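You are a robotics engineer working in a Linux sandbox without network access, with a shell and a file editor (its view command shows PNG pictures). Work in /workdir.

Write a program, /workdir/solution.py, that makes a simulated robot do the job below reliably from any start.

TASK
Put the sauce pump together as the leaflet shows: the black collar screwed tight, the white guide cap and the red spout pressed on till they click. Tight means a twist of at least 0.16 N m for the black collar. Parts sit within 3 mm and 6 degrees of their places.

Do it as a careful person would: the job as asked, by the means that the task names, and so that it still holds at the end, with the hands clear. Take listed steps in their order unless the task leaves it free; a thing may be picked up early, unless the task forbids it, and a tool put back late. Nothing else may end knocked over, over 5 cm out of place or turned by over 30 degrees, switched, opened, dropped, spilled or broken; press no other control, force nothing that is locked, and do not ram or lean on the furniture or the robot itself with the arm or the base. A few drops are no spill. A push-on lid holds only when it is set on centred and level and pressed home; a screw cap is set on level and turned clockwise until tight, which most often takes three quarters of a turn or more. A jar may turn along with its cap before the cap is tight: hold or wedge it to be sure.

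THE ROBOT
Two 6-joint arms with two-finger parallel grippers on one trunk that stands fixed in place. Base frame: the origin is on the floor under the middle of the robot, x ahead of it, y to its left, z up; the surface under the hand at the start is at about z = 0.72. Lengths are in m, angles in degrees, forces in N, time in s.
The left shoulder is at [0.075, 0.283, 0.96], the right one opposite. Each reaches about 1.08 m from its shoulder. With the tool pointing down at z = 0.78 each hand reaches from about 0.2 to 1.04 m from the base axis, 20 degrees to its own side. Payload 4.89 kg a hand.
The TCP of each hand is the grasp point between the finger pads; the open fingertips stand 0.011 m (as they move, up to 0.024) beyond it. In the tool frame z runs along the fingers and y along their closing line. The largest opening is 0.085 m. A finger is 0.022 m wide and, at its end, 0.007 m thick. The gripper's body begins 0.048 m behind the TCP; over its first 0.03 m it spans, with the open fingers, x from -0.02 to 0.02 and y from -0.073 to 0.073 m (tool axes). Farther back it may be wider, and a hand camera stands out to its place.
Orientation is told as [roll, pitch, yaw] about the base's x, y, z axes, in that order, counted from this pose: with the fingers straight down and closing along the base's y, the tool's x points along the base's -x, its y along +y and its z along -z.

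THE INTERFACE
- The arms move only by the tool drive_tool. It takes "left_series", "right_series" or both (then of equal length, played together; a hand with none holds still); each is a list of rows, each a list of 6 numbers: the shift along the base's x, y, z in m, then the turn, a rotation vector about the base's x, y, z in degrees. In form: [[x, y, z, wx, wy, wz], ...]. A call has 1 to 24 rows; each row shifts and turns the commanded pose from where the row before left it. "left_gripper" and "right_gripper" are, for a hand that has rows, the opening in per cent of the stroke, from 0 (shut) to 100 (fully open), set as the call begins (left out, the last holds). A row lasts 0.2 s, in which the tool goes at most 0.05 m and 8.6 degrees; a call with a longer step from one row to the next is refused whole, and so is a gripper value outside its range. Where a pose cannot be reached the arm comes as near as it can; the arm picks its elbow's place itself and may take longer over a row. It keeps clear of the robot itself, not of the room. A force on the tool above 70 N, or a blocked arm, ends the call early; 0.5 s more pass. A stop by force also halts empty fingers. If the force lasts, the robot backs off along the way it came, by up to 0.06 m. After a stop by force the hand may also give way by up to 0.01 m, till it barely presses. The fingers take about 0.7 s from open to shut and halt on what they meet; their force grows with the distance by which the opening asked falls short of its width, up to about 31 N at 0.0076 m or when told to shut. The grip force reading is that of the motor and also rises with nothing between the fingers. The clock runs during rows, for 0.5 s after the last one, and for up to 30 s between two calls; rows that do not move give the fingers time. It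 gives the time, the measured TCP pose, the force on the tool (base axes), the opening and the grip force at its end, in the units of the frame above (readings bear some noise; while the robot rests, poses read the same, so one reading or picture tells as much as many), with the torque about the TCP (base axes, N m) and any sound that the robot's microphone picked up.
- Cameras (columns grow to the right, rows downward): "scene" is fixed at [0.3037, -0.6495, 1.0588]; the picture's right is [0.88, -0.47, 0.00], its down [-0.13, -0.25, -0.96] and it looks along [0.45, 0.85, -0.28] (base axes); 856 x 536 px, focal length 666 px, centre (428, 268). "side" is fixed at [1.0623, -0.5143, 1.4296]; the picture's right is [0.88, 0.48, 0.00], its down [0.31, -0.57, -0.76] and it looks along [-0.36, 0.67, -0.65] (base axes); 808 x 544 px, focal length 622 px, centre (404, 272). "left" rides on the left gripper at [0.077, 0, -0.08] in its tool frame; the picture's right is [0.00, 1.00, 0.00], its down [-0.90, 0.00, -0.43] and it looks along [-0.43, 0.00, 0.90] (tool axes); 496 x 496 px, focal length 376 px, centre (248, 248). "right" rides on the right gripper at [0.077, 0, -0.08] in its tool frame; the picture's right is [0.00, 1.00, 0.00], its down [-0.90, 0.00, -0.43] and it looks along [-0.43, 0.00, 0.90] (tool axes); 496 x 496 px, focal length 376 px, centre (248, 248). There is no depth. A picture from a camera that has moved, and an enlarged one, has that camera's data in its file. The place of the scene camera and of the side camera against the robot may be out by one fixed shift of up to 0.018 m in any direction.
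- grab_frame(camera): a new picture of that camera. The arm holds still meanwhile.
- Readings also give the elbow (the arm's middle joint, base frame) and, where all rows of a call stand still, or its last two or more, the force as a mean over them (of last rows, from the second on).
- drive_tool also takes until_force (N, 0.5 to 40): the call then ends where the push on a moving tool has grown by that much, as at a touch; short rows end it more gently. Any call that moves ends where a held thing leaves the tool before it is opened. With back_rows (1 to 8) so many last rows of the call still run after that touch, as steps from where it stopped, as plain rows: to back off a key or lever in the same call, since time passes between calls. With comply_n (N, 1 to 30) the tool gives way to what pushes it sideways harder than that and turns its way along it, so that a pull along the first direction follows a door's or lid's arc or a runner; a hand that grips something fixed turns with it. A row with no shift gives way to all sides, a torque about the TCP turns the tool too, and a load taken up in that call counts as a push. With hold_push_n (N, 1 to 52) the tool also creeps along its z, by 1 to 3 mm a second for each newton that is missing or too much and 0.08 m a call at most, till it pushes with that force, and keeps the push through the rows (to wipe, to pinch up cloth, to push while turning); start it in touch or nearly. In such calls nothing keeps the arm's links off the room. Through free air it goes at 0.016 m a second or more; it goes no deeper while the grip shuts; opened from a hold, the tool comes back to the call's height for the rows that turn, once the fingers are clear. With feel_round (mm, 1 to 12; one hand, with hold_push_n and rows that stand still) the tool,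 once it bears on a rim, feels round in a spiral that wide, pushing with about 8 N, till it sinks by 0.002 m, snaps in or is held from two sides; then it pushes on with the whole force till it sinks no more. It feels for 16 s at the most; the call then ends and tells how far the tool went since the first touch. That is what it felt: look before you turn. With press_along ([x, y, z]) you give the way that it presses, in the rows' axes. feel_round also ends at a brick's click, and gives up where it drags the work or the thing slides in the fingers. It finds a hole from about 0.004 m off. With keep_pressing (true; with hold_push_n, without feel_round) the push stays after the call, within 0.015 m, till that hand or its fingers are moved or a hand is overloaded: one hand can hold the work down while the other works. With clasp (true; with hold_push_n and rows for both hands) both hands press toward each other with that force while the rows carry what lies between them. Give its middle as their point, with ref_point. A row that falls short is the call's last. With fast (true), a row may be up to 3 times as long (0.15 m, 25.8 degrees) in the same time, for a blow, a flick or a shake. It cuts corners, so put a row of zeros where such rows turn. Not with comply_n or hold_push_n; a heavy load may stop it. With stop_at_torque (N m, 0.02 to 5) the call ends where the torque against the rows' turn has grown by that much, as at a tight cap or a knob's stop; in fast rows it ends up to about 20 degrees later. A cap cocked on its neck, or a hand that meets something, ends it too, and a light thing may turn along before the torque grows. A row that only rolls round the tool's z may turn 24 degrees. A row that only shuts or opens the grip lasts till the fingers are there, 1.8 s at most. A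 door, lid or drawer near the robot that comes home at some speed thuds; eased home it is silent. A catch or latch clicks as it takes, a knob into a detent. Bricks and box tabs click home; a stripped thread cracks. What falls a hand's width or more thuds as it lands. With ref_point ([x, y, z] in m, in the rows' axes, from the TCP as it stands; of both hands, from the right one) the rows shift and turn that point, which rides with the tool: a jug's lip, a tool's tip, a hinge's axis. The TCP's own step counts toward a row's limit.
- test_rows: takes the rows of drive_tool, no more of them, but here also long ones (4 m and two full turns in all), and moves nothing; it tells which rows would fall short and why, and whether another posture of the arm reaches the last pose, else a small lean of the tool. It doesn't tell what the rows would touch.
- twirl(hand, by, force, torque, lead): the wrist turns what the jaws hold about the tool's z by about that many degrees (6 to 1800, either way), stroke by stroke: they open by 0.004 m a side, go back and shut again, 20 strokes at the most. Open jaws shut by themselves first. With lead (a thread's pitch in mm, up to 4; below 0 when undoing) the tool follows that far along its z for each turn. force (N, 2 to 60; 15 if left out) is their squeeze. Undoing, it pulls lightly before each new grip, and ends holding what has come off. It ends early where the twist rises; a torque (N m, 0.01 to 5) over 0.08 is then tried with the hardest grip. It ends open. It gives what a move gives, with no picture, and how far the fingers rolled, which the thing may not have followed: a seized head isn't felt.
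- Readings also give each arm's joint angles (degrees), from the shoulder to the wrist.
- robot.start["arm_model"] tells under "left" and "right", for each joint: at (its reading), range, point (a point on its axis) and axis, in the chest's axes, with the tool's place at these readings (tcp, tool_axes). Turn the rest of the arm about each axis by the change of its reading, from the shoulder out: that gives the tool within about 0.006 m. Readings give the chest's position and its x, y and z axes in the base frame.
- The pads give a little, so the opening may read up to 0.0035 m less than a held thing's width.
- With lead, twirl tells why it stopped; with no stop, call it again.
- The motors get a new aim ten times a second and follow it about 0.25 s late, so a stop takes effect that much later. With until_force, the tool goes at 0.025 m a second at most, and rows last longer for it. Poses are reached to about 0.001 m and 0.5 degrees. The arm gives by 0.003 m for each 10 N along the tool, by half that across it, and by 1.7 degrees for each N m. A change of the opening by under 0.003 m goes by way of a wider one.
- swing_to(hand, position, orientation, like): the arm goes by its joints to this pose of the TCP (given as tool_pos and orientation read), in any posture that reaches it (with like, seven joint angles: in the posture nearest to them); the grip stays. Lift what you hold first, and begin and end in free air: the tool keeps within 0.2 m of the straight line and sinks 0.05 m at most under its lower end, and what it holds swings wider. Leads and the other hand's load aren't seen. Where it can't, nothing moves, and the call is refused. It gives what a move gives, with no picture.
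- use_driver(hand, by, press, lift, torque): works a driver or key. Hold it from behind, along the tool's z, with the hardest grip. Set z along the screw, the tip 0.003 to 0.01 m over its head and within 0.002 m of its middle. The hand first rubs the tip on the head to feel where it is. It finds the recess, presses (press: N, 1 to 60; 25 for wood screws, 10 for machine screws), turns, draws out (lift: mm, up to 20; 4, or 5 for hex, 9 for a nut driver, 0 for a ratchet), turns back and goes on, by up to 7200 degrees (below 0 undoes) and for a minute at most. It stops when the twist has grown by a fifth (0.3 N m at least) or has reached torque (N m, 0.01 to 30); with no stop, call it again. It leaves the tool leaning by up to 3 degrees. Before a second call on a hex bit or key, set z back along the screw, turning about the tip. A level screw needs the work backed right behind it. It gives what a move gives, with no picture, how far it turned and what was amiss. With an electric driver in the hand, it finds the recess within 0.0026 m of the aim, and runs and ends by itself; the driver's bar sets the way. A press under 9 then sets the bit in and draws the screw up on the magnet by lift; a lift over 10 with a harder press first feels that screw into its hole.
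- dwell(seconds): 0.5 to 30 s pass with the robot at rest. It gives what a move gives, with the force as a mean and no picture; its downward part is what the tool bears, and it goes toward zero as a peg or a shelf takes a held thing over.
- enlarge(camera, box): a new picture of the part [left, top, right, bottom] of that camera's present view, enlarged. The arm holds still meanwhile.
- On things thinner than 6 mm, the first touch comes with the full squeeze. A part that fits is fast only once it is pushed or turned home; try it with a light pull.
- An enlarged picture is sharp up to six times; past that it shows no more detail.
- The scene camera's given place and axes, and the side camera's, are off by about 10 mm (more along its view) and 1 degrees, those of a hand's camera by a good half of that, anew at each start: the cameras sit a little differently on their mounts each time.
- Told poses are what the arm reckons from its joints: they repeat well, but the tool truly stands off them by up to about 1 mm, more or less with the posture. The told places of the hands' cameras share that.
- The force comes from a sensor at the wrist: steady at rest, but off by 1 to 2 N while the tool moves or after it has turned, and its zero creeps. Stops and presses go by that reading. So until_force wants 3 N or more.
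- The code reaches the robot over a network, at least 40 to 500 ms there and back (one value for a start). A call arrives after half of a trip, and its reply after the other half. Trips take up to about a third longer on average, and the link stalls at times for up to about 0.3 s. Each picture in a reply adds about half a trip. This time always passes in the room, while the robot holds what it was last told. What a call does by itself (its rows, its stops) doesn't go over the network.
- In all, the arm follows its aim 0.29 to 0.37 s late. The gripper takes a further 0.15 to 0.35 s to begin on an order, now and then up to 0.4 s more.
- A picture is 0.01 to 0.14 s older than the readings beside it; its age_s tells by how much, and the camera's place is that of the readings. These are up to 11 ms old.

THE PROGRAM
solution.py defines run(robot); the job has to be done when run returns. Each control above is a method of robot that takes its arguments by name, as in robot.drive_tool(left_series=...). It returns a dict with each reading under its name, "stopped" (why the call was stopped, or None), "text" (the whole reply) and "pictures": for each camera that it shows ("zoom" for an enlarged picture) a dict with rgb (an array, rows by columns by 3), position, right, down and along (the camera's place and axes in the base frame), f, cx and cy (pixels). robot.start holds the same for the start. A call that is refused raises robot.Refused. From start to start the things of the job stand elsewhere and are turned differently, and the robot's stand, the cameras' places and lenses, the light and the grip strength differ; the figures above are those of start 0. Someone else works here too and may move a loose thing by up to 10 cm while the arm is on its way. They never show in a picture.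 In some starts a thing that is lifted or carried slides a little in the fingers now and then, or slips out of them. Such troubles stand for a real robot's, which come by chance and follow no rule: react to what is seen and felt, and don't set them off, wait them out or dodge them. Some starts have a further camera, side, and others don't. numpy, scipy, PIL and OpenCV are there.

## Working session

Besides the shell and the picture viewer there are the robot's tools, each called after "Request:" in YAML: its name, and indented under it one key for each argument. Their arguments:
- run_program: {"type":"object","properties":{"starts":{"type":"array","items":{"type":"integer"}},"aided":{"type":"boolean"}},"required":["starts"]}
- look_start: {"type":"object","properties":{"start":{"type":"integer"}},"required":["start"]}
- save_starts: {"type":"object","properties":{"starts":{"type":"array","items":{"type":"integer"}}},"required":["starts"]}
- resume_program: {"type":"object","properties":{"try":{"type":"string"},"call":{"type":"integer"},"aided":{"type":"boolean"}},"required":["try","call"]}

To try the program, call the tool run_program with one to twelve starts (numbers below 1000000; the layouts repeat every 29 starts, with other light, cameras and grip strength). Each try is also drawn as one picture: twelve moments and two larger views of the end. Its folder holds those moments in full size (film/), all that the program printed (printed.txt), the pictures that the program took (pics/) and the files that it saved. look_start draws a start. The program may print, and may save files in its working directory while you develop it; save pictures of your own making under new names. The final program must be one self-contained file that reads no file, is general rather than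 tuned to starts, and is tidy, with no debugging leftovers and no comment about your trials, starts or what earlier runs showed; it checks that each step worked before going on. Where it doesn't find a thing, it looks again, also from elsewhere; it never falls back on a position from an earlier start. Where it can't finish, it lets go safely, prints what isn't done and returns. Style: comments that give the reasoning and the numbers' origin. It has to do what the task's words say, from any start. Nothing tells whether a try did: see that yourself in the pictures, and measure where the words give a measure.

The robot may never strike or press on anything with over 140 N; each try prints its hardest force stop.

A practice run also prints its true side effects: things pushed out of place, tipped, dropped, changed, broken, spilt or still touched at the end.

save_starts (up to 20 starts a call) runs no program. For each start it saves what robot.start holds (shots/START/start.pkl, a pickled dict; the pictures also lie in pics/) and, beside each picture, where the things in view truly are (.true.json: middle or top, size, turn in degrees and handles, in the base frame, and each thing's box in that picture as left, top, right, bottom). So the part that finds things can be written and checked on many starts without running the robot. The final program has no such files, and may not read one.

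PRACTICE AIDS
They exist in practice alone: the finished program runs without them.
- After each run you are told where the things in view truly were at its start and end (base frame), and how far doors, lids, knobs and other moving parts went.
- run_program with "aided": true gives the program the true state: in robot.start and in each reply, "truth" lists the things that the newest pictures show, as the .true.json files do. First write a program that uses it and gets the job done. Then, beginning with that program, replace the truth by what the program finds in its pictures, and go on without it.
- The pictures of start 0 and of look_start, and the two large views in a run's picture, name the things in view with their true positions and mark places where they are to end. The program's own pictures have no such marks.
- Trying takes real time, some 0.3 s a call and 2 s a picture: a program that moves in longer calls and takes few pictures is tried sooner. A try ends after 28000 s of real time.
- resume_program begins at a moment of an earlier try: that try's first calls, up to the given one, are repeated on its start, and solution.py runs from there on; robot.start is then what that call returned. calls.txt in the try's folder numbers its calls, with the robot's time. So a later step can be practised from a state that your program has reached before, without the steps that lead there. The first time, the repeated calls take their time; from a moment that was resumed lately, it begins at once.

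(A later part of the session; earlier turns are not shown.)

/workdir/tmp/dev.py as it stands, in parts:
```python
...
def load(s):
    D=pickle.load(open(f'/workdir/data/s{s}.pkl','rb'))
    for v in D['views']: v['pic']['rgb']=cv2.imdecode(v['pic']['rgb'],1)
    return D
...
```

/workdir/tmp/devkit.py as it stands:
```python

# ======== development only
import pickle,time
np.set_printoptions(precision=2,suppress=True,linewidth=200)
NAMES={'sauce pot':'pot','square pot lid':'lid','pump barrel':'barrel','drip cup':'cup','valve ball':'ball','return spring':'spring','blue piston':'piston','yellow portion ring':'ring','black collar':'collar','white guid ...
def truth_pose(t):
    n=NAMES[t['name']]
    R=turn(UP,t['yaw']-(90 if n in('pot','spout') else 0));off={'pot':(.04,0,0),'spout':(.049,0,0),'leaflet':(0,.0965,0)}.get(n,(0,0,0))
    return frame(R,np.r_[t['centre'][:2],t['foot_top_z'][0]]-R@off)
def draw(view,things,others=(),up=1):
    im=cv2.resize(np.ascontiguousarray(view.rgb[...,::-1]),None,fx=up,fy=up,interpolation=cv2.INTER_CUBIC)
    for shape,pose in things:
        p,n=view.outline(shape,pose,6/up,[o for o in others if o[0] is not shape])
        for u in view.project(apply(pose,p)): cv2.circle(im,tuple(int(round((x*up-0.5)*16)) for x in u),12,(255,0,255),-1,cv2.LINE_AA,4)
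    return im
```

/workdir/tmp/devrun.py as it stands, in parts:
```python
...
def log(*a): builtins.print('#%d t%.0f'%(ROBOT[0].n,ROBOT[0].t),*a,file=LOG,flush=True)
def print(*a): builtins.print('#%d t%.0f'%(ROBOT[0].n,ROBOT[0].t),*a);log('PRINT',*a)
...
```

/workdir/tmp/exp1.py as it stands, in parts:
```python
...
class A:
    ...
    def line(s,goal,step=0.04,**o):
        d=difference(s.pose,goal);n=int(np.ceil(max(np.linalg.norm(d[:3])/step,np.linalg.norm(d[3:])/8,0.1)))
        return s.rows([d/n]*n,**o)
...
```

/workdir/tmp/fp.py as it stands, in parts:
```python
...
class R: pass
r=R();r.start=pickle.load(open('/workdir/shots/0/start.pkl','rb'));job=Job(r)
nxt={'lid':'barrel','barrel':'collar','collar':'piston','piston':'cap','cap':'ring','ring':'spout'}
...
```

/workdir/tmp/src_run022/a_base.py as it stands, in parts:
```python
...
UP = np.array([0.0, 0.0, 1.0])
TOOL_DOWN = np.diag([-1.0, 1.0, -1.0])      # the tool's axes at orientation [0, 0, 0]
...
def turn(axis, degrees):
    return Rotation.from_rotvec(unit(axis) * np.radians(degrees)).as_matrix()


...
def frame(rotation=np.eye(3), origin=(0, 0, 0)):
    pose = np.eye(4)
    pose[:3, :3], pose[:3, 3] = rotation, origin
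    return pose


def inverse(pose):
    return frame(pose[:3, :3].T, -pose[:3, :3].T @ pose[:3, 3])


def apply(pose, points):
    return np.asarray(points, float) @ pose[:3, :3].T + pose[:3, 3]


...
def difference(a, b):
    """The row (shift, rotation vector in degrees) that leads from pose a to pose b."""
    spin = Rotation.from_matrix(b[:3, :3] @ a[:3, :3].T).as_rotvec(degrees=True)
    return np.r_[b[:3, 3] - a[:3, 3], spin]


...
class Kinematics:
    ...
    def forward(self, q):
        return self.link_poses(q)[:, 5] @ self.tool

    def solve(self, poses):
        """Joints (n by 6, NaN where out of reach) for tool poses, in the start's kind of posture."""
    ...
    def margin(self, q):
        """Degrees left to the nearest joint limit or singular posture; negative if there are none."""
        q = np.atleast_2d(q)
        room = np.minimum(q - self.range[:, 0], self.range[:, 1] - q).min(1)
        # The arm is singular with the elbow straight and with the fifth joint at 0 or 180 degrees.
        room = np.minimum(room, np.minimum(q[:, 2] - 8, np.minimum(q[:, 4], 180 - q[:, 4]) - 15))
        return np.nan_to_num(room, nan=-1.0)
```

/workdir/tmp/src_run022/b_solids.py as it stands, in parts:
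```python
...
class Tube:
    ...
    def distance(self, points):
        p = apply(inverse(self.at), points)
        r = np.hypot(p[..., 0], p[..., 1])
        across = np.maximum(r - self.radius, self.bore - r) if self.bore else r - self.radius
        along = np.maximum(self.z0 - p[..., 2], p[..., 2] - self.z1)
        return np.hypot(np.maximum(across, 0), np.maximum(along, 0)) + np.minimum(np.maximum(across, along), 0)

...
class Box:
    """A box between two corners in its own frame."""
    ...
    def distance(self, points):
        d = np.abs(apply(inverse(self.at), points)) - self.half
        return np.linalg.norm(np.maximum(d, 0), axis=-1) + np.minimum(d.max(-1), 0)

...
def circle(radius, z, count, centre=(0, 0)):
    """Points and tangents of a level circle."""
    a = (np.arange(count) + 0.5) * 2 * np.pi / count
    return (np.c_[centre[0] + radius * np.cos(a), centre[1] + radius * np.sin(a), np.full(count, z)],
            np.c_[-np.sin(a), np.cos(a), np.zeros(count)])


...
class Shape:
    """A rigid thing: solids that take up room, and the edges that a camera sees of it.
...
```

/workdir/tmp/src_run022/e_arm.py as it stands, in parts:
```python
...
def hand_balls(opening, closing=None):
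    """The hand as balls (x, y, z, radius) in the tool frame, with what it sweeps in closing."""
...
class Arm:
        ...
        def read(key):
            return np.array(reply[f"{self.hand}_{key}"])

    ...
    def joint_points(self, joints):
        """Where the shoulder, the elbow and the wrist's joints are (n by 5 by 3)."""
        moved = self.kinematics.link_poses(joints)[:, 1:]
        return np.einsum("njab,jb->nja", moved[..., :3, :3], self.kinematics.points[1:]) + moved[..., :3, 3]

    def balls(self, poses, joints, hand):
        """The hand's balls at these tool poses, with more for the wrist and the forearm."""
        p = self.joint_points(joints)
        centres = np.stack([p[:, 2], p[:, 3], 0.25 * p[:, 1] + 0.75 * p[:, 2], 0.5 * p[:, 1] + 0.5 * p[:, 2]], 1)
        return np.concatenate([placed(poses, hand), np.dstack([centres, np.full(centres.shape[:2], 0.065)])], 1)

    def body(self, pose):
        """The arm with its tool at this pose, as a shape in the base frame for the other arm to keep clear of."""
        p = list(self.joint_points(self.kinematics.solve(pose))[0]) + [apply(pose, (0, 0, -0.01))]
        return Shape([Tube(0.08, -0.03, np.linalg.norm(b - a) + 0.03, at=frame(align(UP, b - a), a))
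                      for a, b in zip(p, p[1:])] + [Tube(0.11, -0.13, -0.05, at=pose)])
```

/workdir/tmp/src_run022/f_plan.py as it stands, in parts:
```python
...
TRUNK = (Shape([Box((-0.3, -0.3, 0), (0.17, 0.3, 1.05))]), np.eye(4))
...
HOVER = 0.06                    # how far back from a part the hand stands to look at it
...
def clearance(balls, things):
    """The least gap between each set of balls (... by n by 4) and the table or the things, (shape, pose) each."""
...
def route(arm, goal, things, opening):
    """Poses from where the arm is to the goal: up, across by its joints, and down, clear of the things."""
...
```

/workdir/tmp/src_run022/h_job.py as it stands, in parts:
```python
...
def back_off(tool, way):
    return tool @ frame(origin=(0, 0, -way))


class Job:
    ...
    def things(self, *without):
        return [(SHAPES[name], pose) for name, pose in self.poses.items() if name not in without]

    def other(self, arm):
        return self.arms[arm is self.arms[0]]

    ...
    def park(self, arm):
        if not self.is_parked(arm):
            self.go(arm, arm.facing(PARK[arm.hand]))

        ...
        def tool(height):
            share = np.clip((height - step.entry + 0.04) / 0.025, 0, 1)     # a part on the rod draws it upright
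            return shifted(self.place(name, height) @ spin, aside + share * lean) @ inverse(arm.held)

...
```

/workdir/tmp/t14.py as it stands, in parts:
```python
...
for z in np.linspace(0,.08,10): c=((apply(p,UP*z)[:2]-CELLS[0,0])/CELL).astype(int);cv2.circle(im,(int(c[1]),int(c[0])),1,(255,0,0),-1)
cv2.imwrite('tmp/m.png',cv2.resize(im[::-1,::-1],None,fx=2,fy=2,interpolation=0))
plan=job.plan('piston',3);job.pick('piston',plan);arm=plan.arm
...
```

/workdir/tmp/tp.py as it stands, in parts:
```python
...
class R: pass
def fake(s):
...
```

```bash
cd /workdir && show(){ echo "=== $1 $2"; grep -n -B$3 -A$4 "PRINT $2" runs/022_start$1/log.txt | cut -c1-230 | head -${5:-60}; }; show 7 ring 14 40; 
```

```text
=== 7 ring
232-#213 t662     drive r 9  [0.8031, 0.0464, 1.004] F [0.6, 0.9, 0.7] T [-0.16, 0.08, 0.03] o 0.024 
233-#214 t662 FIT f052 measure_load ring share 0.74 moved [ 0.2 -0.6 -0.5 -0.1 -0.1  0. ] at [803.1  46.7 974.7] ERR [ 0.1 -0.3 -3.3] tilt 0 true 0 1.2s
234-#215 t662 FIT f053 measure_pump cap share 0.89 moved [-1.4 -2.1 -2.5  0.  -0.   0. ] at [801.9  45.3 859.5] ERR [-0.1  0.3 -3. ] tilt 0 true 0 1.0s
235-#215 t662 FIT f054 measure_pump piston share 0.74 moved [ 0.5  0.2 -0.  -0.1 -0.1  0. ] at [802.3  45.5 836.7] ERR [ 0.3  0.6 -0.3] tilt 0 true 0 0.9s
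236-#216 t668     drive r 1  [0.8024, 0.0451, 1.005] F [0.3, 0.2, -0.2] T [-0.03, 0.06, 0.0] o 0.024 
237-#217 t673     drive r 24 {'until_force': 6} [0.8024, 0.0451, 0.9454] F [-0.2, 0.3, 0.3] T [-0.06, -0.03, 0.03] o 0.024 
238-#218 t679     drive r 24 {'until_force': 6} [0.8025, 0.0453, 0.9128] F [-0.7, 0.3, -0.2] T [-0.02, -0.09, -0.03] o 0.024 
239-#219 t682     drive r 12 {'until_force': 6} [0.8015, 0.0451, 0.9016] F [-0.5, -0.1, 2.6] T [0.0, -0.03, -0.01] o 0.024 
240-#220 t682 FIT f055 measure_load ring share 0.70 moved [-0.1  0.6 -0.3  0.4  0.   0. ] at [801.5  46.  871.9] ERR [ 0.5 -0.1 -3.1] tilt 0 true 0 1.0s
241-#220 t682 LOWER ring True rest -3.1
242-#221 t685     drive r 1 {'right_gripper': 40.0} [0.8016, 0.045, 0.9005] F [-0.1, -0.6, 0.1] T [0.06, 0.01, -0.01] o 0.0339 
243-#222 t687     drive r 5  [0.8016, 0.0448, 0.9606] F [0.1, 0.3, -0.5] T [-0.03, 0.02, -0.03] o 0.0339 
244-#223 t687 FIT f056 check ring share 0.85 moved [-0.2  0.2 -3.3 -0.1 -0.1  0. ] at [801.7  45.4 871.7] ERR [ 0.7 -0.6 -3.3] tilt 0 true 0 1.0s
245-#223 t687 CHECK ring False
246:#223 t687 PRINT ring: the ring does not sit right
247-#224 t690     drive r 1 {'right_gripper': 49.3} [0.8015, 0.0448, 0.9606] F [-0.1, 0.4, -0.7] T [-0.03, 0.0, -0.01] o 0.0419 
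248-#225 t691     drive r 3  [0.8015, 0.0446, 0.9992] F [0.5, -0.3, -0.7] T [0.06, 0.08, 0.02] o 0.0419 
249-#226 t696     drive r 16 {'right_gripper': 100.0} [0.3707, 0.0276, 1.1194] F [1.3, -1.1, -3.7] T [0.04, 0.32, -0.08] o 0.0851 
250-#228 t699     drive r 9 {'right_gripper': 100.0} [0.4707, -0.1921, 1.1002] F [1.3, -0.7, -2.7] T [0.03, 0.3, -0.03] o 0.0851 
251-#230 t703     drive r 10 {'right_gripper': 100.0} [0.7512, -0.152, 1.0999] F [0.7, -0.9, -2.8] T [0.11, 0.16, -0.01] o 0.0851 
252-#232 t708     drive r 22 {'right_gripper': 100.0} [0.6695, -0.0531, 1.0997] F [2.3, -3.1, -5.4] T [0.49, 0.27, 0.11] o 0.0851 
253-#234 t714     drive r 24  [0.4494, -0.4054, 1.1096] F [0.5, -1.1, -2.1] T [0.16, 0.15, -0.01] o 0.0851 
254-#235 t716     drive r 4  [0.4195, -0.4196, 1.1007] F [1.3, -0.2, -2.5] T [0.02, 0.27, 0.0] o 0.0851 
255-#236 t718     drive l 5 {'left_gripper': 100.0} [0.4911, 0.3873, 1.1209] F [3.0, 2.6, 0.1] T [-0.35, 0.45, 0.06] o 0.0848 
256-#238 t721     drive l 9 {'left_gripper': 100.0} [0.6314, 0.187, 1.0992] F [1.0, 0.5, -0.2] T [-0.08, 0.15, 0.0] o 0.0848 
257-#240 t725     drive l 10 {'left_gripper': 100.0} [0.7707, 0.4478, 1.0999] F [1.9, 1.3, -0.3] T [-0.19, 0.29, 0.01] o 0.0848 
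258-#242 t730     drive l 19 {'left_gripper': 100.0} [0.9111, 0.4873, 1.0807] F [-1.9, -4.0, 1.3] T [0.42, -0.14, 0.24] o 0.0848 
259-#244 t736     drive l 24 {'left_gripper': 100.0} [0.9132, 0.3156, 1.082] F [-0.5, -0.6, -6.3] T [0.01, -0.55, 0.07] o 0.0848 
260-#245 t741     drive l 19 {'left_gripper': 100.0} [0.8911, 0.187, 1.0806] F [3.3, 4.8, -4.7] T [-0.63, 0.07, -0.39] o 0.0848 
261-#246 t741 SURVEY 26s {'parts board': [1, 1, 0], 'lid board': [0, 1, 0], 'pot': [0, 1, 0], 'lid': [0, 1, 0], 'barrel': [-1, 1, -1], 'collar': [0, 1, 0], 'ball': [-1, 1, 0], 'spring': [-1, 1, -1], 'piston': [-1, 1, 0], 'cap': [-
262-#247 t771     drive l 22  [0.4203, 0.42, 1.1011] F [1.2, 1.0, -0.7] T [-0.13, 0.2, -0.01] o 0.0848 
263-#248 t776     drive r 20 {'right_gripper': 100.0} [0.8011, 0.0449, 0.963] F [0.8, -0.3, -0.3] T [0.05, 0.11, 0.04] o 0.0851 
264-#249 t776 FIT f057 check ring share 0.84 moved [ 0.5 -0.3 -3.2 -0.1 -0.2  0. ] at [801.6  45.4 871.8] ERR [ 0.6 -0.6 -3.2] tilt 0 true 0 0.7s
265-#249 t776 CHECK ring False
266-#250 t783     drive r 20  [0.4199, -0.4199, 1.1002] F [1.5, -0.8, -1.9] T [0.12, 0.26, 0.0] o 0.0851 
267-#251 t787     drive l 17 {'left_gripper': 100.0} [0.781, 0.0418, 0.9722] F [-1.7, -2.6, -1.0] T [0.29, -0.28, 0.06] o 0.0848 
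268-#253 t792     drive l 16 {'left_gripper': 100.0} [0.7923, 0.0641, 0.9711] F [1.3, 1.7, -3.4] T [-0.26, 0.1, -0.06] o 0.0848 
269-#254 t792 FIT f058 inspect ring share 0.73 moved [-0.2  0.4  4.  -0.3  0.2 -0. ] at [801.4  45.8 875.7] ERR [ 0.4 -0.1  0.7] tilt 0 true 0 1.1s
270-#254 t792 PLAN ring ('left', 'cost 1.4 lean 0', 0.04, True) 0.6s
271-#255 t797     drive l 3 {'left_gripper': 47.1} [0.8022, 0.0462, 0.9616] F [1.3, 1.5, -1.4] T [-0.2, 0.22, 0.0] o 0.0403 
272-#256 t797 FIT f059 pick ring share 0.87 moved [ 0.5  0.2 -1.1  0.   0.  -0. ] at [801.9  46.  874.7] ERR [ 0.9  0.  -0.3] tilt 0 true 0 0.7s
273-#257 t799     drive l 1  [0.8022, 0.0463, 0.9465] F [1.3, 1.4, -1.0] T [-0.2, 0.2, 0.0] o 0.0403 
274-#258 t802     drive l 10 {'until_force': 5} [0.8026, 0.0464, 0.9014] F [-0.5, 0.3, -0.2] T [-0.04, -0.08, -0.01] o 0.0403 
275-#259 t804     drive l 1 {'left_gripper': 18.8} [0.8026, 0.0463, 0.9008] F [-0.5, -0.3, 0.2] T [0.04, -0.08, -0.01] o 0.0232 
276-#260 t805     drive l 3  [0.8027, 0.0463, 0.9211] F [-0.1, 0.1, -0.4] T [-0.03, -0.03, -0.02] o 0.0232 
277-#261 t807     drive l 4  [0.8028, 0.0464, 0.9662] F [-0.5, 0.1, 0.4] T [-0.03, -0.06, -0.02] o 0.0232 
278-#262 t809     drive l 1  [0.8029, 0.0461, 1.0002] F [-0.2, -0.1, -0.1] T [0.01, -0.04, -0.02] o 0.0232 
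279-#263 t809 FIT f060 measure_load ring share 0.76 moved [-0.2  0.2 -0.2  0.4 -0.2 -0. ] at [802.   46.3 973.9] ERR [-0.   0.2 -0.1] tilt 1 true 0 0.4s
280-#264 t809 FIT f061 measure_pump cap share 0.90 moved [ 1.2 -0.2 -0.2  0.   0.   0. ] at [802.2  45.5 861.8] ERR [ 0.2  0.5 -0.7] tilt 0 true 0 0.5s
281-#264 t809 FIT f062 measure_pump piston share 0.80 moved [-0.1  0.1  0.  -0.1  0.5  0. ] at [802.2  45.7 836.7] ERR [ 0.6  0.7 -0.3] tilt 1 true 0 0.6s
282-#265 t812     drive l 1  [0.8045, 0.0463, 1.0011] F [0.1, 0.0, -0.3] T [-0.01, 0.01, -0.01] o 0.0232 
283-#266 t819     drive l 24 {'until_force': 6} [0.8036, 0.0456, 0.9425] F [0.0, -0.4, -0.2] T [0.05, 0.0, 0.0] o 0.0232 
284-#267 t825     drive l 24 {'until_force': 6} [0.8038, 0.0456, 0.9094] F [-0.2, 0.0, 0.0] T [-0.01, -0.03, 0.0] o 0.0232 
285-#268 t828     drive l 12 {'until_force': 6} [0.8038, 0.0459, 0.9006] F [-0.2, -0.3, 1.1] T [0.04, -0.04, 0.0] o 0.0232 {'stopped': 'the tool changed by as much as was asked'}
286-#268 t828 LOWER ring True rest -0.7
```

```bash
cd /workdir && cat > tmp/errs.py <<'E'
import re,sys,glob,numpy as np
for d in sorted(glob.glob('runs/%s_start*'%sys.argv[1])):
    arm='l';E={'l':[],'r':[]};cal=''
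    for l in open(d+'/log.txt'):
        m=re.search(r'drive ([lr]) ',l)
        if m: arm=m.group(1)
        if ' CAL ' in l: cal=l.split('CAL')[1].strip()
        m=re.search(r'FIT f\d+ (\w+) (\w+) share ([\d.]+).*ERR \[([^\]]*)\]',l)
        if m and m.group(1) in('measure_load','check','pick','measure_pump') and m.group(2) not in('pot','ball','spring','lid','spout') and float(m.group(3))>.55:
            E[arm].append([float(x) for x in m.group(4).split()])
    print(d[5:],cal,*['%s n%d z %.1f+-%.1f xy %.1f max %.1f |'%(a,len(e),np.median(np.array(e)[:,2]),np.array(e)[:,2].std(),np.median(np.hypot(*np.array(e)[:,:2].T)),np.hypot(*np.array(e)[:,:2].T).max()) for a,e in E.items() if e])
E
python3 tmp/errs.py 022; python3 tmp/errs.py 020; grep FIT runs/022_start7/log.txt | sed -n 42,58p | cut -c1-200
```

```text
022_start10 [0.98, 0.95] l n29 z -0.4+-0.5 xy 0.7 max 1.5 |
022_start12 [0.94, 0.98] l n30 z -0.7+-0.4 xy 0.6 max 1.2 |
022_start13 [0.95, 0.96] l n33 z -0.3+-0.4 xy 0.9 max 1.6 | r n2 z 0.4+-0.2 xy 0.5 max 0.5 |
022_start15 [0.97, 0.96] l n25 z -0.4+-0.4 xy 1.0 max 1.5 | r n3 z 0.0+-0.1 xy 0.6 max 1.0 |
022_start16 [0.96, 0.96] l n32 z -0.4+-0.3 xy 0.5 max 0.9 |
022_start17 [0.96, 0.96] l n31 z -0.8+-0.5 xy 1.2 max 1.8 | r n2 z -0.1+-0.1 xy 0.6 max 0.7 |
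022_start18 [0.98, 0.98] l n33 z -0.4+-0.3 xy 0.4 max 1.4 |
022_start31 [0.98, 0.95] l n33 z -0.4+-0.4 xy 0.6 max 2.3 |
022_start43 [0.98, 0.94] l n31 z -0.2+-0.3 xy 0.4 max 1.4 | r n2 z -0.5+-0.1 xy 1.4 max 1.6 |
022_start6 [0.98, 0.97] l n34 z -1.0+-0.5 xy 0.8 max 1.3 |
022_start7 [0.93, 0.97] l n28 z -0.3+-0.4 xy 0.6 max 1.6 | r n12 z -2.4+-1.1 xy 0.9 max 2.7 |
022_start8 [0.98, 0.96] l n29 z -0.8+-0.4 xy 0.8 max 1.3 |
020_start11 [0.98, 0.96] l n31 z -0.4+-0.4 xy 0.6 max 1.3 | r n3 z 1.1+-0.3 xy 1.0 max 1.1 |
020_start16 [0.96, 0.95]
020_start3 [0.98, 0.97] l n28 z -0.3+-0.4 xy 0.4 max 1.1 | r n4 z -0.4+-0.5 xy 0.7 max 0.9 |
020_start30 [0.96, 0.97] l n39 z -0.5+-0.5 xy 0.4 max 1.8 |
020_start31 [0.98, 0.95] l n30 z -0.3+-0.4 xy 0.5 max 1.4 |
020_start33 [0.98, 0.96] l n33 z 0.7+-0.6 xy 0.6 max 1.4 | r n7 z 0.0+-0.4 xy 0.8 max 1.2 |
020_start43 [0.98, 0.94] l n28 z -0.5+-0.4 xy 0.7 max 1.3 | r n4 z -0.8+-0.2 xy 0.6 max 1.1 |
020_start5 [0.96, 0.97] l n30 z -0.5+-0.4 xy 0.5 max 1.6 |
#182 t579 FIT f042 inspect cap share 0.79 moved [-1.5 -0.7  1.2  2.   0.3 -0. ] at [ 766.6 -287.3  720.2] ERR [-0.3  0.6  0.7] tilt 1 true 0 1.1s
#182 t579 FIT f043 inspect cap share 0.75 moved [ 0.  -0.   0.2  0.   0.   0. ] at [ 766.7 -287.4  720.2] ERR [-0.3  0.6  0.7] tilt 0 true 0 0.8s
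#186 t593 FIT f044 pick cap share 0.85 moved [ 1.3  1.7 -2.  -0.  -0.   0. ] at [ 768.  -285.8  718.2] ERR [ 1.   2.2 -1.3] tilt 0 true 0 0.4s
#192 t605 FIT f045 measure_load cap share 0.79 moved [ 0.1 -0.3  0.   0.  -0.1  0. ] at [802.2  45.2 974.4] ERR [ 1.2  2.2 -2.1] tilt 0 true 0 0.8s
#193 t605 FIT f046 measure_pump barrel share 0.68 moved [ 1.   2.  -0.8 -0.  -0.   0. ] at [803.3  47.4 742.7] ERR [ 1.3  2.4 -1.3] tilt 0 true 0 1.0s
#193 t605 FIT f047 measure_pump piston share 0.81 moved [ 0.2 -0.3 -0.   0.2 -0.2  0. ] at [803.5  47.1 836.7] ERR [ 1.3  1.  -0.3] tilt 0 true 0 0.8s
#201 t631 FIT f048 check cap share 0.86 moved [-0.2 -0.1 -1.8 -0.1 -0.1  0. ] at [803.1  47.3 860.2] ERR [ 1.1  2.3 -2.3] tilt 0 true 0 0.9s
#206 t644 FIT f049 inspect ring share 0.47 moved [-0.8 -0.2  1.7 -2.1  0.5  0. ] at [866.  -66.  721.2] ERR [0.2 0.3 1.2] tilt 3 true 0 1.3s
#206 t644 FIT f050 inspect ring share 0.48 moved [ 1.2 -0.3 -0.6  0.   0.   0. ] at [867.4 -66.1 719.4] ERR [ 1.4 -0.1 -0.6] tilt 0 true 0 0.9s
#208 t650 FIT f051 pick ring share 0.86 moved [-0.8 -0.  -1.9 -0.  -0.   0. ] at [866.7 -66.1 717.5] ERR [ 0.7 -0.1 -2.5] tilt 0 true 0 0.6s
#214 t662 FIT f052 measure_load ring share 0.74 moved [ 0.2 -0.6 -0.5 -0.1 -0.1  0. ] at [803.1  46.7 974.7] ERR [ 0.1 -0.3 -3.3] tilt 0 true 0 1.2s
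#215 t662 FIT f053 measure_pump cap share 0.89 moved [-1.4 -2.1 -2.5  0.  -0.   0. ] at [801.9  45.3 859.5] ERR [-0.1  0.3 -3. ] tilt 0 true 0 1.0s
#215 t662 FIT f054 measure_pump piston share 0.74 moved [ 0.5  0.2 -0.  -0.1 -0.1  0. ] at [802.3  45.5 836.7] ERR [ 0.3  0.6 -0.3] tilt 0 true 0 0.9s
#220 t682 FIT f055 measure_load ring share 0.70 moved [-0.1  0.6 -0.3  0.4  0.   0. ] at [801.5  46.  871.9] ERR [ 0.5 -0.1 -3.1] tilt 0 true 0 1.0s
#223 t687 FIT f056 check ring share 0.85 moved [-0.2  0.2 -3.3 -0.1 -0.1  0. ] at [801.7  45.4 871.7] ERR [ 0.7 -0.6 -3.3] tilt 0 true 0 1.0s
#249 t776 FIT f057 check ring share 0.84 moved [ 0.5 -0.3 -3.2 -0.1 -0.2  0. ] at [801.6  45.4 871.8] ERR [ 0.6 -0.6 -3.2] tilt 0 true 0 0.7s
#254 t792 FIT f058 inspect ring share 0.73 moved [-0.2  0.4  4.  -0.3  0.2 -0. ] at [801.4  45.8 875.7] ERR [ 0.4 -0.1  0.7] tilt 0 true 0 1.1s
```

```bash
cd /workdir && export OMP_NUM_THREADS=1 OPENBLAS_NUM_THREADS=1 && ls runs/022_start31/state_* && cat > tmp/t15.py <<'E'
import sys
sys.argv=sys.argv[:1]
exec(open('tmp/tp.py').read())
def restore(path,s):
    st=pickle.load(open(path,'rb'));job=fake(s)
    vars(job).update(st['job']);job.fixtures=[(Shape([Box(-h,h,at)]),p) for h,at,p in job.fixtures];job.lookouts={n:(job.arms[a],p) for n,(a,p) in job.lookouts.items()}
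    for a,d in zip(job.arms,st['arms']): vars(a).update({k:v for k,v in d.items()})
    return job
import glob
job=restore(glob.glob('runs/022_start31/state_spring155*')[0],2);job.cur='spring'
job.poses['spring']=pickle.load(open('runs/022_start31/f035.pkl','rb'))['found']
plan=job.plan('spring');arm=plan.arm
print(plan.cost,plan.tool.round(2));goal=back_off(plan.tool,HOVER)
print(arm.kinematics.solve([goal,plan.tool]).round(0), arm.joint_points(arm.kinematics.solve(goal)).round(2))
job.park(job.arms[0])
R_=route(arm,goal,job.things()+job.fixtures,plan.opening)
for i,p in enumerate(R_): print(i+1,p[:3,3].round(3),arm.kinematics.solve(p).round(0),arm.joint_points(arm.kinematics.solve(p))[0,1:4].round(2).tolist())
E
python3 tmp/t15.py
```

```text
runs/022_start31/state_ball115.pkl
runs/022_start31/state_barrel46.pkl
runs/022_start31/state_cap303.pkl
runs/022_start31/state_collar83.pkl
runs/022_start31/state_cup344.pkl
runs/022_start31/state_lid25.pkl
runs/022_start31/state_piston283.pkl
runs/022_start31/state_ring324.pkl
runs/022_start31/state_spout363.pkl
runs/022_start31/state_spring155.pkl
runs/022_start31/state_spring184.pkl
runs/022_start31/state_spring213.pkl
runs/022_start31/state_spring242.pkl
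7.860434290695935 [[ 0.33 -0.75  0.57  0.6 ]
 [-0.37 -0.66 -0.65 -0.19]
 [ 0.87 -0.   -0.5   0.75]
 [ 0.    0.    0.    1.  ]]
[[  36.   47.  113.  169.  150. -101.]
 [  30.   53.  112.  183.  148. -111.]] [[[-0.02 -0.31  0.96]
  [ 0.31 -0.23  1.25]
  [ 0.42 -0.15  0.88]
  [ 0.34 -0.05  0.88]
  [ 0.48 -0.06  0.85]]]
1 [ 0.42 -0.42  1.1 ] [[-22. -22. 113.  92.  90. -22.]] [[-0.08, -0.35, 1.35], [0.28, -0.5, 1.34], [0.33, -0.38, 1.34]]
2 [ 0.43 -0.42  1.09] [[-19. -19. 114.  94.  93. -26.]] [[-0.07, -0.37, 1.36], [0.3, -0.5, 1.33], [0.34, -0.38, 1.33]]
3 [ 0.45 -0.42  1.08] [[-16. -17. 114.  98.  96. -30.]] [[-0.06, -0.38, 1.37], [0.32, -0.49, 1.32], [0.35, -0.37, 1.32]]
4 [ 0.46 -0.42  1.07] [[-14. -14. 114. 101.  98. -33.]] [[-0.04, -0.39, 1.37], [0.34, -0.48, 1.31], [0.37, -0.36, 1.31]]
5 [ 0.47 -0.41  1.06] [[-11. -12. 114. 104. 101. -37.]] [[-0.02, -0.4, 1.38], [0.35, -0.47, 1.29], [0.38, -0.34, 1.29]]
6 [ 0.49 -0.41  1.05] [[ -8.  -9. 114. 107. 104. -41.]] [[-0.0, -0.4, 1.38], [0.37, -0.46, 1.28], [0.39, -0.33, 1.28]]
7 [ 0.5  -0.4   1.04] [[ -5.  -6. 114. 110. 107. -45.]] [[0.01, -0.41, 1.38], [0.39, -0.44, 1.27], [0.4, -0.32, 1.27]]
8 [ 0.52 -0.39  1.03] [[ -2.  -3. 114. 113. 110. -49.]] [[0.03, -0.41, 1.38], [0.4, -0.43, 1.25], [0.41, -0.3, 1.25]]
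9 [ 0.53 -0.38  1.02] [[  1.  -1. 114. 117. 113. -53.]] [[0.05, -0.41, 1.38], [0.42, -0.41, 1.23], [0.41, -0.28, 1.23]]
10 [ 0.54 -0.36  1.01] [[  4.   2. 114. 120. 116. -57.]] [[0.07, -0.41, 1.38], [0.43, -0.39, 1.22], [0.42, -0.26, 1.22]]
11 [ 0.55 -0.35  0.99] [[  7.   5. 114. 123. 119. -61.]] [[0.09, -0.41, 1.38], [0.44, -0.37, 1.2], [0.42, -0.24, 1.2]]
12 [ 0.56 -0.33  0.98] [[  9.   7. 114. 126. 122. -65.]] [[0.11, -0.4, 1.38], [0.44, -0.35, 1.18], [0.42, -0.22, 1.18]]
13 [ 0.57 -0.32  0.97] [[ 12.  10. 114. 129. 125. -69.]] [[0.13, -0.4, 1.38], [0.45, -0.33, 1.16], [0.42, -0.2, 1.16]]
14 [ 0.57 -0.29  0.96] [[ 16.  13. 114. 133. 129. -73.]] [[0.15, -0.39, 1.37], [0.45, -0.3, 1.14], [0.42, -0.18, 1.14]]
15 [ 0.58 -0.28  0.95] [[ 18.  16. 114. 136. 132. -77.]] [[0.17, -0.38, 1.37], [0.45, -0.28, 1.12], [0.41, -0.16, 1.12]]
16 [ 0.58 -0.25  0.94] [[ 22.  19. 114. 140. 135. -82.]] [[0.18, -0.36, 1.36], [0.45, -0.26, 1.1], [0.41, -0.14, 1.1]]
17 [ 0.58 -0.23  0.93] [[ 25.  22. 114. 143. 138. -86.]] [[0.2, -0.35, 1.35], [0.45, -0.23, 1.08], [0.4, -0.12, 1.08]]
18 [ 0.58 -0.21  0.92] [[ 28.  25. 114. 147. 141. -90.]] [[0.21, -0.33, 1.35], [0.44, -0.21, 1.05], [0.38, -0.1, 1.05]]
19 [ 0.57 -0.18  0.91] [[ 31.  28. 114. 150. 145. -95.]] [[0.22, -0.31, 1.34], [0.43, -0.18, 1.03], [0.37, -0.08, 1.03]]
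20 [ 0.56 -0.16  0.9 ] [[ 34.  31. 114. 154. 148. -99.]] [[0.23, -0.29, 1.33], [0.42, -0.16, 1.01], [0.35, -0.06, 1.01]]
21 [ 0.56 -0.15  0.89] [[  36.   32.  114.  155.  150. -101.]] [[0.24, -0.28, 1.32], [0.42, -0.15, 1.0], [0.34, -0.05, 1.0]]
22 [ 0.56 -0.15  0.85] [[  36.   37.  114.  160.  150. -101.]] [[0.26, -0.27, 1.3], [0.42, -0.15, 0.96], [0.34, -0.05, 0.96]]
23 [ 0.56 -0.15  0.82] [[  36.   42.  114.  165.  150. -101.]] [[0.28, -0.25, 1.28], [0.42, -0.15, 0.92], [0.34, -0.05, 0.92]]
24 [ 0.56 -0.15  0.78] [[  36.   47.  113.  169.  150. -101.]] [[0.31, -0.23, 1.25], [0.42, -0.15, 0.88], [0.34, -0.05, 0.88]]
```

```bash
cd /workdir && cat tmp/build.py && cat > tmp/exp_self.py <<'E'
def run(robot):
    import pickle
    out=[];rng=np.random.default_rng(1)
    for hand in('right','left'):
        arm=Arm(robot,hand);K=arm.kinematics;q0=K.solve(arm.pose)[0];n=0
        while n<(330 if hand=='right' else 170):
            pos=np.array([rng.uniform(.3,1.05),rng.uniform(-.35,.6),rng.uniform(.74,1.05)])
            lean=rng.choice([0,15,30,45,60,75,90]);R_=turn(UP,rng.uniform(0,360))@turn([0,1,0],lean)@turn(UP,rng.uniform(0,360))@TOOL_DOWN
            q=K.solve(frame(R_,pos))[0]
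            if not K.margin(q)[0]>0: continue
            if not(q[4]>125 or q[4]<35 or q[3]>200 or q[3]<0 or q[2]>140 or rng.random()<.05): continue
            n+=1;qs=np.linspace(q0,q,25);P=K.forward(qs);P[0]=arm.pose
            try: r=robot.test_rows(**{hand+'_series':[difference(a,b).tolist() for a,b in zip(P,P[1:])]});t=r['text']
            except robot.Refused as e: t='REFUSED '+str(e);r={}
            if len(out)==0: print({k:v for k,v in r.items() if k!='truth'})
            out.append((hand,qs,P,t,{k:v for k,v in r.items() if k not in('truth','pictures')}))
    pickle.dump(out,open('self.pkl','wb'))
E
python3 tmp/build.py tmp/exp_self.py
```

```text
import sys,glob,base64
s=''.join(open(f).read() for f in sorted(glob.glob('/workdir/src/*.py')))
if len(sys.argv)>1:
    s+=open('/workdir/tmp/devkit.py').read()
    if len(sys.argv)>2: s+='\nimport base64\nSTATE=pickle.loads(base64.b64decode(%r))\n'%base64.b64encode(open(sys.argv[2],'rb').read()).decode()
    s+=open(sys.argv[1]).read()
open('/workdir/solution.py','w').write(s);compile(s,'solution.py','exec')
```

Request:
run_program:
  starts: [0]
  aided: true

```text
start 0: the program ran to its end; ended at 49 s after 500 calls; force stops 0; side effects: none; picture: runs/023_start0/film.png
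truly, at the start (base frame, m): sauce pot middle [0.823, 0.162, 0.772], turned 72.0 degrees; square pot lid middle [0.715, 0.45, 0.742], turned 178.0 degrees; pump barrel middle [0.666, 0.342, 0.791], turned -65.0 degrees; drip cup middle [0.943, 0.337, 0.735], turned -97.0 degrees; valve ball middle [0.9, -0.055, 0.736], turned 73.0 degrees; return spring middle [0.766, -0.128, 0.77], turned -16.0 degrees; blue piston middle [0.724, -0.146, 0.769], turned -87.0 degrees; yellow portion ring middle [0.962, -0.039, 0.727], turned 85.0 degrees; black collar middle [0.888, -0.157, 0.737], turned 59.0 degrees; white guide cap middle [0.718, -0.063, 0.734], turned 100.0 degrees; red spout middle [0.667, -0.247, 0.733], turned -50.0 degrees; pump parts board middle [0.75, -0.085, 0.734], turned -90.0 degrees; pot lid board middle [0.75, 0.395, 0.736], turned -90.0 degrees; sauce board middle [0.755, -0.19, 0.614], turned -90.0 degrees
truly, at the end (base frame, m): sauce pot middle [0.823, 0.162, 0.772], turned 72.0 degrees; square pot lid middle [0.715, 0.45, 0.742], turned 178.0 degrees; pump barrel middle [0.666, 0.342, 0.791], turned -65.0 degrees; drip cup middle [0.943, 0.337, 0.735], turned -97.0 degrees; valve ball middle [0.9, -0.055, 0.736], turned 73.0 degrees; return spring middle [0.766, -0.128, 0.77], turned -16.0 degrees; blue piston middle [0.724, -0.146, 0.769], turned -87.0 degrees; yellow portion ring middle [0.962, -0.039, 0.727], turned 85.0 degrees; black collar middle [0.888, -0.157, 0.737], turned 59.0 degrees; white guide cap middle [0.718, -0.063, 0.734], turned 100.0 degrees; red spout middle [0.667, -0.247, 0.733], turned -50.0 degrees; pump parts board middle [0.75, -0.085, 0.734], turned -90.0 degrees; pot lid board middle [0.75, 0.395, 0.736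], turned -90.0 degrees; sauce board middle [0.755, -0.19, 0.614], turned -90.0 degrees
{'stopped': None, 'text': "right hand would fall short: row 21, 22, 23, 24 (row 21: the arm would meet the robot's body; short by 0.004 m and 8.0 degrees; no clear posture reaches the last pose from here; it does with the tool turned by [13.0, 4.0, -6.0] degrees about the base axes)", 'right hand would fall short': "row 21, 22, 23, 24 (row 21: the arm would meet the robot's body; short by 0.004 m and 8.0 degrees; no clear posture reaches the last pose from here; it does with the tool turned by [13.0, 4.0, -6.0] degrees about the base axes)", 'pictures': {}}
```

```bash
cd /workdir && export OMP_NUM_THREADS=1 OPENBLAS_NUM_THREADS=1 && cat > tmp/t16.py <<'E'
import sys,re
sys.argv=sys.argv[:1]
exec(open('tmp/tp.py').read())
out=pickle.load(open('runs/023_start0/self.pkl','rb'))
r=R();r.start=pickle.load(open('shots/0/start.pkl','rb'));A={h:Arm(r,h) for h in('left','right')}
import collections;C=collections.Counter();bad=[];good=[]
for hand,qs,P,t,_ in out:
    m=re.search(r'\(row (\d+): ([^;)]*)',t)
    C[m.group(2) if m else t[:60]]+=1
    k=int(m.group(1)) if m else 25
    if t.startswith('REF'): continue
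    arm=A[hand];other=A['left' if hand=='right' else 'right']
    hb=arm.balls(P,qs,hand_balls(.085));g=clearance(hb+(0,0,0,0),[TRUNK,(other.body(other.pose),np.eye(4))])
    gt=np.array([min(s.distance(apply(inverse(p),b[:,:3])).__sub__(b[:,3]).min() for s,p in [TRUNK,(other.body(other.pose),np.eye(4))]) for b in hb])
    for i in range(1,min(k,25)): good.append(np.r_[qs[i],gt[i]])
    if m: bad.append(np.r_[qs[k],gt[k],hand=='left'])
print(C);good=np.array(good);bad=np.array(bad);np.set_printoptions(linewidth=200,suppress=True)
b=bad[bad[:,6]>.015];print(len(bad),len(b))
im=np.full((800,1440,3),255,np.uint8)
for pts,c,rad in((good,(180,180,180),1),(b,(0,0,255),3)):
    for q in pts:
        cv2.circle(im,(int((q[5]+180)*2),int(780-q[4]*4.2)),rad,c,-1);cv2.circle(im,(int(720+(q[3]+70)*2),int(780-q[4]*4.2)),rad,c,-1)
for v in range(0,181,15): cv2.putText(im,str(v),(0,int(780-v*4.2)),0,.4,(0,0,0));cv2.line(im,(0,int(780-v*4.2)),(1440,int(780-v*4.2)),(230,230,200))
for v in range(-180,180,30): cv2.putText(im,str(v),((v+180)*2,795),0,.4,(0,0,0))
for v in range(-60,290,30): cv2.putText(im,str(v),(720+(v+70)*2,795),0,.4,(0,0,0))
cv2.imwrite('tmp/m.png',im)
print((b[b[:,4]<135]*[1,1,1,1,1,1,1000,1]).round(0))
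pickle.dump((good,bad),open('tmp/self.pkl','wb'))
E
python3 tmp/t16.py
```

```text
Counter({'every row is in reach': 432, "the arm would meet the robot's body": 48, 'the arm would meet the other arm': 20})
68 31
[[  -7.   64.  122.    7.   80.  -61.   72.    0.]
 [ -42.    2.  160.  155.   61. -169.   73.    1.]]
```

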